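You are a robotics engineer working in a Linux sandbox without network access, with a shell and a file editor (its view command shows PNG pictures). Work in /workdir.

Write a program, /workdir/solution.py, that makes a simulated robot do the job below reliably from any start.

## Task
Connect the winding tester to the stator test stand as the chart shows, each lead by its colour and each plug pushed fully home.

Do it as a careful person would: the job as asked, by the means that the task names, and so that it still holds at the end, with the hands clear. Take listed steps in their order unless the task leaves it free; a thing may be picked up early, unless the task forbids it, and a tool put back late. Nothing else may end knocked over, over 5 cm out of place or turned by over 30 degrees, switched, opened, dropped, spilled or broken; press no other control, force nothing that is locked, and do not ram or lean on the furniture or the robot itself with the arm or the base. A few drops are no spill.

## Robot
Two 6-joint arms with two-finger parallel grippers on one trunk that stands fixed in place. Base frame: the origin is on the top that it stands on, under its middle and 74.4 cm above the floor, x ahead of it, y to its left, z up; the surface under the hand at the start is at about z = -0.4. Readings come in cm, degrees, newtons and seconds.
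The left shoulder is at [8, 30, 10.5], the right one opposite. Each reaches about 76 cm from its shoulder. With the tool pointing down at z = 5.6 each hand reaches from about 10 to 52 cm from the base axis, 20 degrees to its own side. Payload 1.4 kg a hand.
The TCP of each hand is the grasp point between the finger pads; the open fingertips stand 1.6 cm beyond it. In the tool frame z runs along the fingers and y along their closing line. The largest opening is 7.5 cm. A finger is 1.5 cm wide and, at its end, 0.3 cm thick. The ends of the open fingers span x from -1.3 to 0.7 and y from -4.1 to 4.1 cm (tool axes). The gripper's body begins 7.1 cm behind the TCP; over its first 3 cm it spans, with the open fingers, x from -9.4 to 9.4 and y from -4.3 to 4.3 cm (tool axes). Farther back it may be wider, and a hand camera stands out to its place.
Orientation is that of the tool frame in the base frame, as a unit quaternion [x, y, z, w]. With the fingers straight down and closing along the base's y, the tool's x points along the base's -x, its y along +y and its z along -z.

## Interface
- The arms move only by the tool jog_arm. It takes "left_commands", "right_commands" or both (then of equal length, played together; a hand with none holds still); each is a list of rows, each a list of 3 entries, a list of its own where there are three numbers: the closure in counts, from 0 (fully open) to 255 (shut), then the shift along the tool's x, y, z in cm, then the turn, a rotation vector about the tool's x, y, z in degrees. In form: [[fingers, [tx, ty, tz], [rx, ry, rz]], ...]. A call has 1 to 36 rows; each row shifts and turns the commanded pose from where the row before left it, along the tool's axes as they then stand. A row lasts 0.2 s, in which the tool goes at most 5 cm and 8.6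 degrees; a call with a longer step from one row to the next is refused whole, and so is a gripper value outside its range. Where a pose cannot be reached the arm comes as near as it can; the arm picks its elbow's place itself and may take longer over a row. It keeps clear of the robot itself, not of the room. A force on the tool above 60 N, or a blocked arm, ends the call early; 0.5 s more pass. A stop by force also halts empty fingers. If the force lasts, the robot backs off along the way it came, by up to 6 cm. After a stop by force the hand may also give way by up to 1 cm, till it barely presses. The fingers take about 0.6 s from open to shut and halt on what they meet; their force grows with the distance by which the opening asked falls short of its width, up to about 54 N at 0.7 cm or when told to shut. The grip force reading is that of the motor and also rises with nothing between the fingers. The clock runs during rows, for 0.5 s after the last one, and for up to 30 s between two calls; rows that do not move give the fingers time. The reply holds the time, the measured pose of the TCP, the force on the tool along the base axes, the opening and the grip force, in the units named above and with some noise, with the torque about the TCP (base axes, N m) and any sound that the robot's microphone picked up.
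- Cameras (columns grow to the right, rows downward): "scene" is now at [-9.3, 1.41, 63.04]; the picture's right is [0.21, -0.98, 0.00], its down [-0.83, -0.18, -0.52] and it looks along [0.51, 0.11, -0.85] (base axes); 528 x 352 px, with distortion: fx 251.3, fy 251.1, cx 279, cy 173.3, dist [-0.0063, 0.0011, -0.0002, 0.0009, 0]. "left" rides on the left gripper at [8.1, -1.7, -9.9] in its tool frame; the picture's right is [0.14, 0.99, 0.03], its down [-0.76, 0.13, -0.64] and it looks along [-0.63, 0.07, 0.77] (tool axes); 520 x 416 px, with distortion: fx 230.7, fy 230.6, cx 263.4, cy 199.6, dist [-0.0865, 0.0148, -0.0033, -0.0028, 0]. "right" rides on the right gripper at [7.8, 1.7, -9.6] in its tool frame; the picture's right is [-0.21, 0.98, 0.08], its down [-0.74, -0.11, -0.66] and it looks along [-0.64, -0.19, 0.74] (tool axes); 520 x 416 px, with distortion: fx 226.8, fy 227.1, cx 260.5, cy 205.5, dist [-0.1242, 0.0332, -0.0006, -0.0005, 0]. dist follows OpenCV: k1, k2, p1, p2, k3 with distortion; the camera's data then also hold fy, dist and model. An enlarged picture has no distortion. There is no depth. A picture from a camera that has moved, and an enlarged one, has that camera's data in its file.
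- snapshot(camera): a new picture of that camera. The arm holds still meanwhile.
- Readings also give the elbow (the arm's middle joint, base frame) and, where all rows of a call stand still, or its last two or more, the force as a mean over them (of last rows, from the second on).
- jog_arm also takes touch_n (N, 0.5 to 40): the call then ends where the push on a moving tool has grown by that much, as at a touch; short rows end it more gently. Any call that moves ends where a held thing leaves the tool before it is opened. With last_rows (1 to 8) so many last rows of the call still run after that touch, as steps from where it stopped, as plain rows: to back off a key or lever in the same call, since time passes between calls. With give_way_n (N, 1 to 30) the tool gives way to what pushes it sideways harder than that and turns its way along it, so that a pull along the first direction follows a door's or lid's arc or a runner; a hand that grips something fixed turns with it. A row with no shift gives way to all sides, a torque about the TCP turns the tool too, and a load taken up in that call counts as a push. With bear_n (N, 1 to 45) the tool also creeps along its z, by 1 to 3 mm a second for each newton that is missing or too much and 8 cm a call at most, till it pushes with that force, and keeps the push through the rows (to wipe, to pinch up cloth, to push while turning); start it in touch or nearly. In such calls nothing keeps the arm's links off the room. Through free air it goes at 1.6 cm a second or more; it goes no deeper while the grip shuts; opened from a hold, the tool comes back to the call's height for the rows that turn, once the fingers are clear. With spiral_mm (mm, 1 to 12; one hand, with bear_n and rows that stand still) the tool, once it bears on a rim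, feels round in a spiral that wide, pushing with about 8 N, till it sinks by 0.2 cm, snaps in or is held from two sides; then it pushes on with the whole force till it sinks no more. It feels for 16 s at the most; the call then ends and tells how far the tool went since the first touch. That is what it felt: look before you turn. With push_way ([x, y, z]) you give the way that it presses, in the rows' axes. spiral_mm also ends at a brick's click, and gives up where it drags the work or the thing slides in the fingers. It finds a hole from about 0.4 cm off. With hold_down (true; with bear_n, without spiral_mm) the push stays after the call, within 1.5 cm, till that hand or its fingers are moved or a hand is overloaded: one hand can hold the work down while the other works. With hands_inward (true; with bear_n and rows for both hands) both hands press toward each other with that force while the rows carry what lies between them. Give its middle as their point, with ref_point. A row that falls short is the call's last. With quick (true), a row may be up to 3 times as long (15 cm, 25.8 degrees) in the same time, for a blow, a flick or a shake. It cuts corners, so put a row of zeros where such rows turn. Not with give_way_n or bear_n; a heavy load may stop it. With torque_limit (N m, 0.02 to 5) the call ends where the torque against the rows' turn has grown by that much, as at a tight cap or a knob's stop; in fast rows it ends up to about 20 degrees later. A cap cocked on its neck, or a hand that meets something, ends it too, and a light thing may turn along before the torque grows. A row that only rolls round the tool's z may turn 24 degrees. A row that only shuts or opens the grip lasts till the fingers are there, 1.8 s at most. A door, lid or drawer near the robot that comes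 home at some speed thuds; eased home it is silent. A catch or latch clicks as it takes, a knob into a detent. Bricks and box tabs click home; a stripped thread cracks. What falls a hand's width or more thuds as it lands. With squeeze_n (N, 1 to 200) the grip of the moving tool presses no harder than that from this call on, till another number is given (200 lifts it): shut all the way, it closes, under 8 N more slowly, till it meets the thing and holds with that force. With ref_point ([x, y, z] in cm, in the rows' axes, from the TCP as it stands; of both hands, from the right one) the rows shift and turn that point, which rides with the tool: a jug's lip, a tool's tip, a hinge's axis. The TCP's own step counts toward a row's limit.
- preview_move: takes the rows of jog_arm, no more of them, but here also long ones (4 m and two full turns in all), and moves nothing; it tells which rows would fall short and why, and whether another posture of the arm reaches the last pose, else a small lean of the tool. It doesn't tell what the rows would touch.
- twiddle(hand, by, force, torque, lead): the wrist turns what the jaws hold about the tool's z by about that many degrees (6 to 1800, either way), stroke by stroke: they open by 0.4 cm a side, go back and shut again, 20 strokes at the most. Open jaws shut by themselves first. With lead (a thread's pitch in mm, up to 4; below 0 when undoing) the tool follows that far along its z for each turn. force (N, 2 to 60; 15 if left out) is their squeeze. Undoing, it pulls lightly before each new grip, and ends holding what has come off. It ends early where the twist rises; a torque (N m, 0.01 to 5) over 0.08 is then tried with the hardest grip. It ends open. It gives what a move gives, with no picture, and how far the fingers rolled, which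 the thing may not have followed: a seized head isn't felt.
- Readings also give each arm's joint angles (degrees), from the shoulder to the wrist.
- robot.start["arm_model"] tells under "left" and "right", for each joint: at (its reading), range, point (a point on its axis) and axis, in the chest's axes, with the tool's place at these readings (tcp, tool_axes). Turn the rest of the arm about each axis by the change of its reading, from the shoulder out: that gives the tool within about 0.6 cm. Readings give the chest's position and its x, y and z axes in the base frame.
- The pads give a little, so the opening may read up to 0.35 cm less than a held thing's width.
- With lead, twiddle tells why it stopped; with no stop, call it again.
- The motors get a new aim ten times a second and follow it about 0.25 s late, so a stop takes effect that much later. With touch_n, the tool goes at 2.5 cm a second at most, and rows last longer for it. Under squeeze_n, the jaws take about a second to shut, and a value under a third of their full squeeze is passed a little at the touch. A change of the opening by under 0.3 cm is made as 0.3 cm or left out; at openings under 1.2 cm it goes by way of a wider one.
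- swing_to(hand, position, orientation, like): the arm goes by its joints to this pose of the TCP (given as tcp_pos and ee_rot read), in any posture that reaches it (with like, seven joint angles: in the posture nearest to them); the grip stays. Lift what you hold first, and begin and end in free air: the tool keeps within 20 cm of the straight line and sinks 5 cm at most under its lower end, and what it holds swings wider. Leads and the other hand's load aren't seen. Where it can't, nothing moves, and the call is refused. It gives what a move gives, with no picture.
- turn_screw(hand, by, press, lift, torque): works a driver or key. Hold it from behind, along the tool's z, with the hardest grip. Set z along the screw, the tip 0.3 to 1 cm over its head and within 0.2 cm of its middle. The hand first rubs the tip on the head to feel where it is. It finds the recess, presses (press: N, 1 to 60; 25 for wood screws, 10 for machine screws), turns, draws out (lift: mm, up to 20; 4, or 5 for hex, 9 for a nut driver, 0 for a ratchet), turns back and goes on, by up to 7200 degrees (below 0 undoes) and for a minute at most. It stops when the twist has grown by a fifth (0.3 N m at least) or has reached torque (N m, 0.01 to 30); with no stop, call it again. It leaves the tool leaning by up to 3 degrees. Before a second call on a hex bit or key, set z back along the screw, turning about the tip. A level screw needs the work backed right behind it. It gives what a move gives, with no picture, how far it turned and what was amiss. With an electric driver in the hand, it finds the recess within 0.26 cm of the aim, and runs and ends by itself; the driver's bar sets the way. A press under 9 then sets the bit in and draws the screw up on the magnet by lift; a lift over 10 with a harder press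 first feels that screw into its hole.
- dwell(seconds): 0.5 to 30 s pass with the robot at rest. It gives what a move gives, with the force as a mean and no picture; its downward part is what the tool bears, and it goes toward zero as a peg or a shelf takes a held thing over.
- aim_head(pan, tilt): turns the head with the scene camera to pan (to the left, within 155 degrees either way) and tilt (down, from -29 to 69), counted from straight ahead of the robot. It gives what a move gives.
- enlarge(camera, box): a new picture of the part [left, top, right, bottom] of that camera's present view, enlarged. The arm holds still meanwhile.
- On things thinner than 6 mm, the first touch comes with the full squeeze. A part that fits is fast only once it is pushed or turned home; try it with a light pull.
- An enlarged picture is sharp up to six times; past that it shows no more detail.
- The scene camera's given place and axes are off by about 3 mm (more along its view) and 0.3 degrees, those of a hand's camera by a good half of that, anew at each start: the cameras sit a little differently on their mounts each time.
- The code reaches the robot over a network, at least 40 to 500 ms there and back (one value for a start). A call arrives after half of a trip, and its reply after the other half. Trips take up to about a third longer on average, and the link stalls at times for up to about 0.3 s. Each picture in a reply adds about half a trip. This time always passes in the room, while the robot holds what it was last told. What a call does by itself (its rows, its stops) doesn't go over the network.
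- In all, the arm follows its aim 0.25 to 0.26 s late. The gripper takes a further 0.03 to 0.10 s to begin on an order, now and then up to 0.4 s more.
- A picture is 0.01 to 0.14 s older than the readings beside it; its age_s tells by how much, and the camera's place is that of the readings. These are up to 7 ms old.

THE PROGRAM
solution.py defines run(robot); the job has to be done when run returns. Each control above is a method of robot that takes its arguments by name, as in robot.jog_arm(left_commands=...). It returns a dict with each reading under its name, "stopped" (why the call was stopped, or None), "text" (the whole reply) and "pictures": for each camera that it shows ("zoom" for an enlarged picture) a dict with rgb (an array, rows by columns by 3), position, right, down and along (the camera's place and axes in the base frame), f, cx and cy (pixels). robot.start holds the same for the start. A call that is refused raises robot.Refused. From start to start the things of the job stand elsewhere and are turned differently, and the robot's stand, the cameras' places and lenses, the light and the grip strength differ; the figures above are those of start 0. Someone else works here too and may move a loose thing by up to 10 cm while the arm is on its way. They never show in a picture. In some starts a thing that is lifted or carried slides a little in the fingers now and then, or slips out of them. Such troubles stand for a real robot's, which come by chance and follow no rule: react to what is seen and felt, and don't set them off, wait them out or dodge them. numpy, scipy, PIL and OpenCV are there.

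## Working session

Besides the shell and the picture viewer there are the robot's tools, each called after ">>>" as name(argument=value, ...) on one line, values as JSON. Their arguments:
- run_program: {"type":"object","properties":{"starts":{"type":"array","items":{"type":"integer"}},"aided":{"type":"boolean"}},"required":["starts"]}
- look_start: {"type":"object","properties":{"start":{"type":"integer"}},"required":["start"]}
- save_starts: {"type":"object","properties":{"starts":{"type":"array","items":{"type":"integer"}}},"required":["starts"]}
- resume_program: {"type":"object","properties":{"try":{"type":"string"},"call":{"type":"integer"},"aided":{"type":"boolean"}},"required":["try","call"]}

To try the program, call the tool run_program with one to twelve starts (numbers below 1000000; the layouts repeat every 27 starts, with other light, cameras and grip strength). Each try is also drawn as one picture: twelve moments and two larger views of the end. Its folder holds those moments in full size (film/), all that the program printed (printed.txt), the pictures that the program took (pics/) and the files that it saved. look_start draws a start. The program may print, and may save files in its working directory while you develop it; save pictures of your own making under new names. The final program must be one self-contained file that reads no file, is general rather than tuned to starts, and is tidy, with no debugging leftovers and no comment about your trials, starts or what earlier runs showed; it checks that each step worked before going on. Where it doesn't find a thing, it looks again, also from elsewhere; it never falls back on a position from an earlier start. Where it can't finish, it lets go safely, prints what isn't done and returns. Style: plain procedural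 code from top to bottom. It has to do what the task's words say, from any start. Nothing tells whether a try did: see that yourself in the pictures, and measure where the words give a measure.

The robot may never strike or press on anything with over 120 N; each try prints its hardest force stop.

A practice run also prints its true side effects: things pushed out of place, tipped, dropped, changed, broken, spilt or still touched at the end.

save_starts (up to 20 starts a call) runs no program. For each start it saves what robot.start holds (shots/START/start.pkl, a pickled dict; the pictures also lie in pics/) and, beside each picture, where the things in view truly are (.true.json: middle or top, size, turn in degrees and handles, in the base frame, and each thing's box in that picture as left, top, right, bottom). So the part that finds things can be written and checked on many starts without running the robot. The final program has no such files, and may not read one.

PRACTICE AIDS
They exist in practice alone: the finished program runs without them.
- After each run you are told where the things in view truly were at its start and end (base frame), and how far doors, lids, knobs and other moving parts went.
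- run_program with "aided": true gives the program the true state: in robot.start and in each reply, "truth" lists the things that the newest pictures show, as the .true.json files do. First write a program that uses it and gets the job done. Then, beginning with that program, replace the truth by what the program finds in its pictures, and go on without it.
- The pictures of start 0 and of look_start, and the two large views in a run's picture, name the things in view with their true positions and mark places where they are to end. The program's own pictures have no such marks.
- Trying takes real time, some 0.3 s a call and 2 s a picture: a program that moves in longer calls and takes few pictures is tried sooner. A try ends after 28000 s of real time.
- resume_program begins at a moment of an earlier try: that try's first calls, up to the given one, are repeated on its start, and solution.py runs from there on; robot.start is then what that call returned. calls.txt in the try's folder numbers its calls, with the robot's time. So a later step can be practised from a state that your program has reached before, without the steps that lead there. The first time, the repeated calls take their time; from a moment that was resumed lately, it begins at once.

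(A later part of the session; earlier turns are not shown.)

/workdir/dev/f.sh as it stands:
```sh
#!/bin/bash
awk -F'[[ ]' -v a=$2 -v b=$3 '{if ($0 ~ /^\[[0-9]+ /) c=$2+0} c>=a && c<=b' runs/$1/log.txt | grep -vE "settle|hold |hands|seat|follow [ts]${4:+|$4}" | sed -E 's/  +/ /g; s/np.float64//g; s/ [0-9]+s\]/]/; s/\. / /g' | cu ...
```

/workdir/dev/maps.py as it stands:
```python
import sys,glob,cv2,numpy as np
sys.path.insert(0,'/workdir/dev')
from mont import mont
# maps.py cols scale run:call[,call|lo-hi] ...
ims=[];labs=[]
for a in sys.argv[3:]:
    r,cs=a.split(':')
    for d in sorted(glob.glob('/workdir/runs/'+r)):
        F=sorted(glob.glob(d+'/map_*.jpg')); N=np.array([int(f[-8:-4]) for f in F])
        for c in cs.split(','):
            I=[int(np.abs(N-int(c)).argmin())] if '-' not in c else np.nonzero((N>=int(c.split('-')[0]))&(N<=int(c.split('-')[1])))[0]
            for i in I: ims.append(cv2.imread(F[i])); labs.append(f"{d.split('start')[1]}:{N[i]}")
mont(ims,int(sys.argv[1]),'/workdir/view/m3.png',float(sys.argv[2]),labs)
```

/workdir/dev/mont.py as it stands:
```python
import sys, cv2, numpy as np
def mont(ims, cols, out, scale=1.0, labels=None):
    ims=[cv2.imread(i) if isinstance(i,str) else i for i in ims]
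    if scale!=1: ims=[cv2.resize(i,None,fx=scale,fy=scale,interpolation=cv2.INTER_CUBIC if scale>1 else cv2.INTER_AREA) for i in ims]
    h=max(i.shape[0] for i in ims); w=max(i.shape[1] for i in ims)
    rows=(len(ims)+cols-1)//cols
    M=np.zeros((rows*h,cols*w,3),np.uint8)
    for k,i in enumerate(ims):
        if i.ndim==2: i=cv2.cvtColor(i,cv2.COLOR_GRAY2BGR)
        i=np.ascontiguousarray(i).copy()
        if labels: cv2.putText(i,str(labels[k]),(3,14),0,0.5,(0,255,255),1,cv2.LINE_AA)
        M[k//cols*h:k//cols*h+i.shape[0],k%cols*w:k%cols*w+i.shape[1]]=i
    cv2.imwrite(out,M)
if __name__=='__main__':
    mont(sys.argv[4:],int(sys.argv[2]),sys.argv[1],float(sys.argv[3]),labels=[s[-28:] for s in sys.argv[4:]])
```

>>> run_program(starts=[86,87,88,89,90,91,93,95,103])

```text
start 86: the program ran to its end; ended at 1195 s after 850 calls; force stops 0; side effects: none; picture: runs/049_start86/film.png
truly, at the start (base frame, cm): red test lead middle [28.8, 17.6, -0.3]; red plug middle [29.3, 40.8, 0.2], turned -66.0 degrees; red plug middle [28.5, -8.3, -0.1], turned -1.0 degrees; yellow test lead middle [24.2, 11.3, -0.6]; yellow plug middle [20.3, 36.1, -0.1], turned -39.0 degrees; yellow plug middle [18.5, -12.5, -0.1], turned 178.0 degrees; blue test lead middle [41.4, 13.7, -0.6]; blue plug middle [45.9, 39.5, -0.1], turned -144.0 degrees; blue plug middle [37.1, -12.1, -0.1], turned -38.0 degrees; black test lead middle [28.0, 12.7, -0.5]; black plug middle [34.7, 35.7, -0.1], turned 153.0 degrees; black plug middle [25.4, -11.9, -0.1], turned -153.0 degrees; green test lead middle [34.5, 3.7, -0.6]; green plug middle [37.6, 26.2, -0.1], turned -84.0 degrees; green plug middle [28.7, -19.2, -0.1], turned -78.0 degrees; winding tester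 middle [52.6, 21.0, 4.7], turned -100.0 degrees
truly, at the end (base frame, cm): red test lead middle [36.7, 12.2, 0.5]; red plug middle [46.5, 31.0, 3.1], turned -100.0 degrees; red plug middle [41.3, -7.5, 3.1], turned -137.0 degrees; yellow test lead middle [34.6, 7.8, 1.1]; yellow plug middle [45.7, 26.7, 3.1], turned -84.0 degrees; yellow plug middle [41.1, -11.9, 3.1], turned 121.0 degrees; blue test lead middle [35.0, 4.0, 0.7]; blue plug middle [45.0, 22.3, 3.1], turned -90.0 degrees; blue plug middle [40.9, -16.3, 3.1], turned -103.0 degrees; black test lead middle [34.3, -0.5, 1.9]; black plug middle [44.1, 18.0, 3.1], turned -86.0 degrees; black plug middle [40.8, -20.7, 3.1], turned 106.0 degrees; green test lead middle [32.2, 3.2, 0.7]; green plug middle [43.3, 13.7, 3.1], turned -25.0 degrees; green plug middle [41.5, -3.2, 3.1], turned 103.0 degrees; phase separator middle [26.5, 65.8, 4.2], turned -99.0 degrees

start 87: the program ran to its end; ended at 1378 s after 939 calls; force stops 0; side effects: none; picture: runs/049_start87/film.png
truly, at the start (base frame, cm): red test lead middle [29.4, -15.1, -0.5]; red plug middle [30.2, 10.9, -0.2], turned -131.0 degrees; red plug middle [28.2, -41.2, -0.2], turned -22.0 degrees; yellow test lead middle [14.6, -3.6, -0.6]; yellow plug middle [13.4, 21.0, -0.2], turned -37.0 degrees; yellow plug middle [16.1, -28.7, -0.2], turned 61.0 degrees; blue test lead middle [37.9, -7.1, -0.6]; blue plug middle [39.7, 19.0, -0.2], turned -160.0 degrees; blue plug middle [36.3, -33.1, -0.2], turned -9.0 degrees; black test lead middle [25.9, -7.2, -0.6]; black plug middle [20.4, 16.7, -0.2], turned -115.0 degrees; black plug middle [24.4, -31.1, -0.2], turned 91.0 degrees; green test lead middle [27.7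, -6.5, -0.3]; green plug middle [25.3, 18.9, -0.2], turned 50.0 degrees; green plug middle [30.7, -31.5, -0.2], turned -72.0 degrees; stator test stand middle [47.0, -24.9, 6.2], turned -87.0 degrees
truly, at the end (base frame, cm): red test lead middle [30.8, -5.0, 0.9]; red plug middle [42.8, 11.5, 3.0], turned -90.0 degrees; red plug middle [40.3, -19.9, 3.0], turned -93.0 degrees; yellow test lead middle [29.9, -8.0, 0.8]; yellow plug middle [42.9, 7.2, 3.0], turned -102.0 degrees; yellow plug middle [40.2, -24.2, 3.0], turned -93.0 degrees; blue test lead middle [30.9, -10.9, 0.6]; blue plug middle [42.8, 3.0, 3.0], turned -87.0 degrees; blue plug middle [40.0, -28.4, 3.0], turned -92.0 degrees; black test lead middle [30.6, -15.9, 0.8]; black plug middle [42.8, -1.2, 3.0], turned -81.0 degrees; black plug middle [40.0, -32.7, 3.0], turned 126.0 degrees; green test lead middle [30.0, -7.3, 1.2]; green plug middle [42.7, -5.5, 3.0], turned 70.0 degrees; green plug middle [40.5, -15.7, 3.0], turned 89.0 degrees; phase separator middle [29.2, 43.2, 3.9], turned -93.0 degrees

start 88: the program ran to its end; ended at 1749 s after 1014 calls; force stops 0; side effects: none; picture: runs/049_start88/film.png
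truly, at the start (base frame, cm): red test lead middle [31.2, 9.1, -0.6]; red plug middle [36.8, 33.7, -0.2], turned 39.0 degrees; red plug middle [28.5, -16.5, -0.2], turned -123.0 degrees; yellow test lead middle [24.4, -0.9, -0.6]; yellow plug middle [25.4, 24.9, -0.2], turned 139.0 degrees; yellow plug middle [22.3, -26.5, -0.2], turned 167.0 degrees; blue test lead middle [39.6, 10.1, -0.6]; blue plug middle [44.5, 35.6, -0.2], turned 89.0 degrees; blue plug middle [36.2, -15.5, -0.2], turned -88.0 degrees; black test lead middle [18.2, 16.2, -0.6]; black plug middle [28.2, 38.0, -0.2], turned -66.0 degrees; black plug middle [16.5, -7.8, -0.2], turned -142.0 degrees; green test lead middle [35.8, -2.7, -0.5]; green plug middle [36.1, 22.7, -0.2], turned 110.0 degrees; green plug middle [35.1, -25.9, -0.2], turned -12.0 degrees; winding tester middle [51.8, 17.5, 4.3], turned -100.0 degrees
truly, at the end (base frame, cm): red test lead middle [33.9, 10.9, 0.4]; red plug middle [46.1, 26.8, 2.8], turned -89.0 degrees; red plug middle [41.8, -7.4, 2.8], turned 107.0 degrees; yellow test lead middle [32.9, 7.1, 0.7]; yellow plug middle [45.4, 22.8, 2.8], turned -85.0 degrees; yellow plug middle [41.2, -11.4, 2.8], turned 100.0 degrees; blue test lead middle [33.1, 3.8, 0.6]; blue plug middle [44.6, 18.8, 2.8], turned -93.0 degrees; blue plug middle [40.6, -15.4, 2.8], turned -102.0 degrees; black test lead middle [31.9, -0.1, 0.7]; black plug middle [43.9, 14.8, 2.8], turned -89.0 degrees; black plug middle [40.0, -19.5, 2.8], turned 95.0 degrees; green test lead middle [32.7, 1.0, 1.1]; green plug middle [43.2, 10.8, 2.8], turned 73.0 degrees; green plug middle [42.4, -3.3, 2.8], turned 90.0 degrees; phase separator middle [29.4, 61.9, 3.6], turned -102.0 degrees

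start 89: the program ran to its end; ended at 1472 s after 871 calls; force stops 0; side effects: none; picture: runs/049_start89/film.png
truly, at the start (base frame, cm): red test lead middle [30.9, 1.3, -0.1]; red plug middle [38.0, 26.5, 0.4], turned 127.0 degrees; red plug middle [23.3, -23.7, 0.4], turned 39.0 degrees; yellow test lead middle [20.0, 6.8, -0.1]; yellow plug middle [31.4, 25.7, 0.4], turned -47.0 degrees; yellow plug middle [13.2, -16.6, 0.4], turned -70.0 degrees; blue test lead middle [34.1, -7.6, -0.1]; blue plug middle [42.6, 16.2, 0.4], turned 165.0 degrees; blue plug middle [27.9, -32.6, 0.4], turned -76.0 degrees; black test lead middle [27.5, -4.3, -0.1]; black plug middle [31.9, 21.5, 0.4], turned 122.0 degrees; black plug middle [19.3, -29.0, 0.4], turned -37.0 degrees; green test lead middle [30.3, -6.9, 0.0]; green plug middle [36.8, 18.4, 0.4], turned 128.0 degrees; green plug middle [25.4, -32.0, 0.4], turned -84.0 degrees; stator test stand middle [45.1, -21.8, 6.9], turned -110.0 degrees
truly, at the end (base frame, cm): red test lead middle [30.7, 2.3, 1.6]; red plug middle [44.1, 16.8, 3.6], turned -89.0 degrees; red plug middle [39.3, -15.1, 3.6], turned 73.0 degrees; yellow test lead middle [29.3, -0.5, 1.9]; yellow plug middle [43.5, 12.5, 3.6], turned -89.0 degrees; yellow plug middle [37.8, -19.2, 3.6], turned 66.0 degrees; blue test lead middle [28.9, -4.3, 1.2]; blue plug middle [42.9, 8.2, 3.6], turned -89.0 degrees; blue plug middle [36.3, -23.3, 3.6], turned 76.0 degrees; black test lead middle [28.2, -7.7, 1.2]; black plug middle [42.3, 3.9, 3.6], turned -90.0 degrees; black plug middle [34.9, -27.3, 3.6], turned 106.0 degrees; green test lead middle [28.6, -3.9, 1.6]; green plug middle [41.7, -0.4, 3.6], turned -95.0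 degrees; green plug middle [40.8, -11.0, 3.6], turned -110.0 degrees; phase separator middle [26.0, 53.4, 4.4], turned -102.0 degrees

start 90: the program ran to its end; ended at 1329 s after 840 calls; force stops 0; side effects: none; picture: runs/049_start90/film.png
truly, at the start (base frame, cm): red test lead middle [34.9, -3.3, 0.2]; red plug middle [30.7, 21.8, 0.6], turned -170.0 degrees; red plug middle [41.0, -28.5, 0.6], turned -81.0 degrees; yellow test lead middle [33.6, -18.3, 0.1]; yellow plug middle [22.8, 5.3, 0.6], turned -154.0 degrees; yellow plug middle [48.7, -37.8, 0.6], turned 36.0 degrees; blue test lead middle [41.5, 4.8, 0.1]; blue plug middle [37.9, 30.4, 0.6], turned -97.0 degrees; blue plug middle [47.8, -18.9, 0.6], turned 9.0 degrees; black test lead middle [22.2, 2.1, 0.1]; black plug middle [15.6, 27.2, 0.6], turned 109.0 degrees; black plug middle [32.7, -21.8, 0.6], turned 143.0 degrees; green test lead middle [38.5, -1.9, 0.1]; green plug middle [34.4, 23.7, 0.6], turned 86.0 degrees; green plug middle [43.1, -26.5, 0.6], turned 180.0 degrees; winding tester middle [49.1, 12.2, 5.4], turned -76.0 degrees
truly, at the end (base frame, cm): red test lead middle [32.6, -0.6, 1.4]; red plug middle [39.6, 18.8, 3.8], turned -69.0 degrees; red plug middle [45.8, -12.3, 3.8], turned 120.0 degrees; yellow test lead middle [34.0, -4.6, 1.9]; yellow plug middle [40.6, 14.6, 3.8], turned -73.0 degrees; yellow plug middle [47.0, -16.5, 3.8], turned -82.0 degrees; blue test lead middle [34.9, -8.1, 1.3]; blue plug middle [41.6, 10.3, 3.8], turned -65.0 degrees; blue plug middle [48.1, -20.7, 3.8], turned -107.0 degrees; black test lead middle [34.8, -12.0, 2.0]; black plug middle [42.7, 6.2, 3.8], turned -82.0 degrees; black plug middle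 [49.2, -24.8, 3.8], turned 114.0 degrees; green test lead middle [30.9, -4.6, 1.3]; green plug middle [43.8, 2.0, 3.8], turned -67.0 degrees; green plug middle [44.8, -8.1, 3.8], turned 110.0 degrees; phase separator middle [16.4, 49.6, 4.6], turned -77.0 degrees

start 91: the program ran to its end; ended at 1580 s after 1116 calls; force stops 0; side effects: none; picture: runs/049_start91/film.png
truly, at the start (base frame, cm): red test lead middle [23.8, -9.4, -0.3]; red plug middle [32.0, 14.0, 0.1], turned -82.0 degrees; red plug middle [21.1, -34.5, 0.1], turned -176.0 degrees; yellow test lead middle [20.4, -9.9, -0.3]; yellow plug middle [20.1, 14.0, 0.1], turned -41.0 degrees; blue test lead middle [37.6, 4.9, 0.2]; blue plug middle [37.8, 29.8, 0.1], turned -75.0 degrees; blue plug middle [36.7, -20.9, 0.1], turned 168.0 degrees; black test lead middle [37.2, 4.7, -0.1]; black plug middle [42.1, 30.1, 0.1], turned 84.0 degrees; black plug middle [27.8, -19.1, 0.1], turned -179.0 degrees; green test lead middle [33.3, -8.8, -0.3]; green plug middle [36.8, 16.9, 0.1], turned -87.0 degrees; green plug middle [29.6, -34.5, 0.1], turned -57.0 degrees; stator test stand middle [46.9, -15.9, 6.5], turned -101.0 degrees; winding tester middle [51.3, 11.5, 4.9], turned -92.0 degrees
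truly, at the end (base frame, cm): red test lead middle [31.5, 3.2, 1.2]; red plug middle [44.1, 20.2, 3.3], turned -72.0 degrees; red plug middle [41.1, -10.5, 3.3], turned 93.0 degrees; yellow test lead middle [30.4, 1.8, 1.3]; yellow plug middle [43.9, 15.9, 3.3], turned -82.0 degrees; yellow plug middle [40.4, -14.7, 3.4], turned 36.0 degrees; blue test lead middle [32.6, -4.2, 1.8]; blue plug middle [43.7, 11.7, 3.3], turned 80.0 degrees; blue plug middle [39.8, -18.9, 3.3], turned 81.0 degrees; black test lead middle [32.4, -3.8, 1.2]; black plug middle [43.6, 7.5, 3.3], turned -94.0 degrees; black plug middle [39.0, -23.0, 3.3], turned -100.0 degrees; green test lead middle [30.1, -3.2, 1.0]; green plug middle [43.5, 3.2, 3.3], turned -51.0 degrees; green plug middle [41.8, -6.3, 3.3], turned 90.0 degrees; phase separator middle [30.1, 54.2, 4.2], turned -100.0 degrees

start 93: the program ran to its end; ended at 2996 s after 1654 calls; force stops 0; side effects: none; picture: runs/049_start93/film.png
truly, at the start (base frame, cm): red test lead middle [32.4, -5.0, -0.7]; red plug middle [37.2, 17.6, -0.3], turned -46.0 degrees; red plug middle [29.3, -29.5, -0.3], turned -82.0 degrees; yellow test lead middle [24.0, -13.7, -0.7]; yellow plug middle [21.4, 11.4, -0.3], turned -41.0 degrees; yellow plug middle [21.9, -38.9, -0.3], turned -176.0 degrees; blue test lead middle [41.6, -0.7, -0.7]; blue plug middle [46.0, 24.9, -0.3], turned -170.0 degrees; blue plug middle [37.2, -26.3, -0.3], turned -9.0 degrees; black test lead middle [24.0, 2.6, -0.6]; black plug middle [24.9, 27.8, -0.3], turned -57.0 degrees; black plug middle [19.1, -22.2, -0.3], turned 167.0 degrees; green test lead middle [35.7, -18.5, -0.7]; green plug middle [36.5, 6.6, -0.3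], turned -11.0 degrees; green plug middle [32.1, -43.7, -0.3], turned 70.0 degrees; stator test stand middle [48.5, -26.9, 5.8], turned -98.0 degrees
truly, at the end (base frame, cm): red test lead middle [41.3, -1.7, 0.6]; red plug middle [56.7, 11.2, 2.7], turned -125.0 degrees; red plug middle [42.7, -21.3, 2.8], turned -100.0 degrees; yellow test lead middle [39.4, -5.6, 0.9]; yellow plug middle [54.3, 7.9, 2.7], turned -115.0 degrees; yellow plug middle [42.1, -25.4, 2.7], turned -99.0 degrees; blue test lead middle [38.9, -9.3, 0.4]; blue plug middle [51.8, 4.7, 2.7], turned -126.0 degrees; blue plug middle [41.5, -29.4, 2.7], turned -99.0 degrees; black test lead middle [36.9, -13.1, 1.4]; black plug middle [49.3, 1.5, 2.7], turned -116.0 degrees; black plug middle [40.9, -33.4, 2.7], turned 91.0 degrees; green test lead middle [35.8, -7.6, 0.5]; green plug middle [46.8, -1.7, 2.7], turned -127.0 degrees; green plug middle [43.3, -17.3, 2.7], turned 126.0 degrees; phase separator middle [29.5, 47.4, 3.6], turned -97.0 degrees

start 95: the program ran to its end; ended at 2296 s after 1219 calls; force stops 0; side effects: none; picture: runs/049_start95/film.png
truly, at the start (base frame, cm): red test lead middle [33.7, -1.5, 0.5]; red plug middle [44.1, 22.2, 0.6], turned 148.0 degrees; red plug middle [25.3, -26.1, 0.6], turned -66.0 degrees; yellow test lead middle [21.3, 2.9, 0.5]; yellow plug middle [30.0, 22.0, 1.2], turned -60.0 degrees; yellow plug middle [14.9, -21.2, 0.6], turned -52.0 degrees; blue test lead middle [37.7, -4.8, 0.3]; blue plug middle [49.7, 17.9, 0.6], turned -100.0 degrees; blue plug middle [28.0, -28.9, 0.6], turned 125.0 degrees; black test lead middle [27.0, -7.7, 0.2]; black plug middle [22.6, 16.1, 0.6], turned -56.0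 degrees; black plug middle [20.8, -32.2, 0.6], turned -176.0 degrees; green test lead middle [33.0, -16.7, 0.2]; green plug middle [36.0, 9.0, 0.6], turned 98.0 degrees; green plug middle [35.8, -41.0, 0.6], turned 132.0 degrees; stator test stand middle [44.9, -26.4, 7.0], turned -92.0 degrees
truly, at the end (base frame, cm): red test lead middle [32.7, -2.6, 1.5]; red plug middle [46.7, 9.3, 3.8], turned -92.0 degrees; red plug middle [39.6, -21.0, 3.8], turned 77.0 degrees; yellow test lead middle [33.2, -6.8, 2.3]; yellow plug middle [46.0, 5.1, 3.8], turned -100.0 degrees; yellow plug middle [38.1, -25.0, 3.9], turned -103.0 degrees; blue test lead middle [27.5, -15.6, 0.8]; blue plug middle [33.8, 6.8, 0.6], turned -51.0 degrees; blue plug middle [37.6, -29.4, 3.8], turned -103.0 degrees; black test lead middle [29.4, -15.6, 1.7]; black plug middle [44.6, -3.4, 3.8], turned -95.0 degrees; black plug middle [36.8, -33.5, 3.8], turned 143.0 degrees; green test lead middle [32.2, -14.1, 1.9]; green plug middle [43.9, -7.6, 3.8], turned -96.0 degrees; green plug middle [40.5, -16.8, 3.8], turned -102.0 degrees; phase separator middle [28.1, 49.2, 4.7], turned -104.0 degrees
Not done: the yellow lead is not home in the stand.
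Not done: the blue lead is not home in the tester.

start 103: the program ran to its end; ended at 1619 s after 1132 calls; force stops 0; side effects: none; picture: runs/049_start103/film.png
truly, at the start (base frame, cm): red test lead middle [39.7, 1.2, -0.3]; red plug middle [49.0, 25.6, -0.1], turned 142.0 degrees; red plug middle [31.5, -23.5, -0.1], turned -107.0 degrees; yellow test lead middle [21.5, 6.8, -0.5]; yellow plug middle [25.0, 30.9, -0.1], turned -11.0 degrees; yellow plug middle [14.8, -16.0, -0.1], turned -89.0 degrees; blue test lead middle [36.7, -14.8, -0.5]; blue plug middle [44.8, 9.4, -0.1], turned -121.0 degrees; blue plug middle [30.7, -40.2, -0.1], turned 11.0 degrees; black test lead middle [30.9, -5.2, -0.5]; black plug middle [31.0, 19.8, -0.1], turned 129.0 degrees; black plug middle [20.2, -27.4, -0.1], turned -110.0 degrees; green test lead middle [32.2, -10.1, -0.3]; green plug middle [36.1, 15.0, -0.1], turned -14.0 degrees; green plug middle [22.7, -32.3, -0.1], turned -130.0 degrees; stator test stand middle [45.6, -25.8, 6.1], turned -113.0 degrees
truly, at the end (base frame, cm): red test lead middle [33.3, -0.8, 0.6]; red plug middle [45.9, 12.0, 3.0], turned -81.0 degrees; red plug middle [40.5, -19.1, 3.0], turned 71.0 degrees; yellow test lead middle [30.9, -5.8, 1.1]; yellow plug middle [45.4, 7.9, 3.0], turned -86.0 degrees; yellow plug middle [38.9, -22.9, 3.0], turned -138.0 degrees; blue test lead middle [30.3, -9.0, 1.0]; blue plug middle [45.1, 3.8, 3.0], turned -86.0 degrees; blue plug middle [37.2, -26.7, 3.0], turned 102.0 degrees; black test lead middle [29.7, -11.7, 1.3]; black plug middle [44.7, -0.3, 3.0], turned -91.0 degrees; black plug middle [35.5, -30.5, 3.0], turned 98.0 degrees; green test lead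 middle [31.7, -7.9, 1.6]; green plug middle [44.3, -4.4, 3.0], turned -91.0 degrees; green plug middle [42.1, -15.3, 3.0], turned 67.0 degrees; phase separator middle [29.7, 50.9, 3.9], turned -105.0 degrees
```

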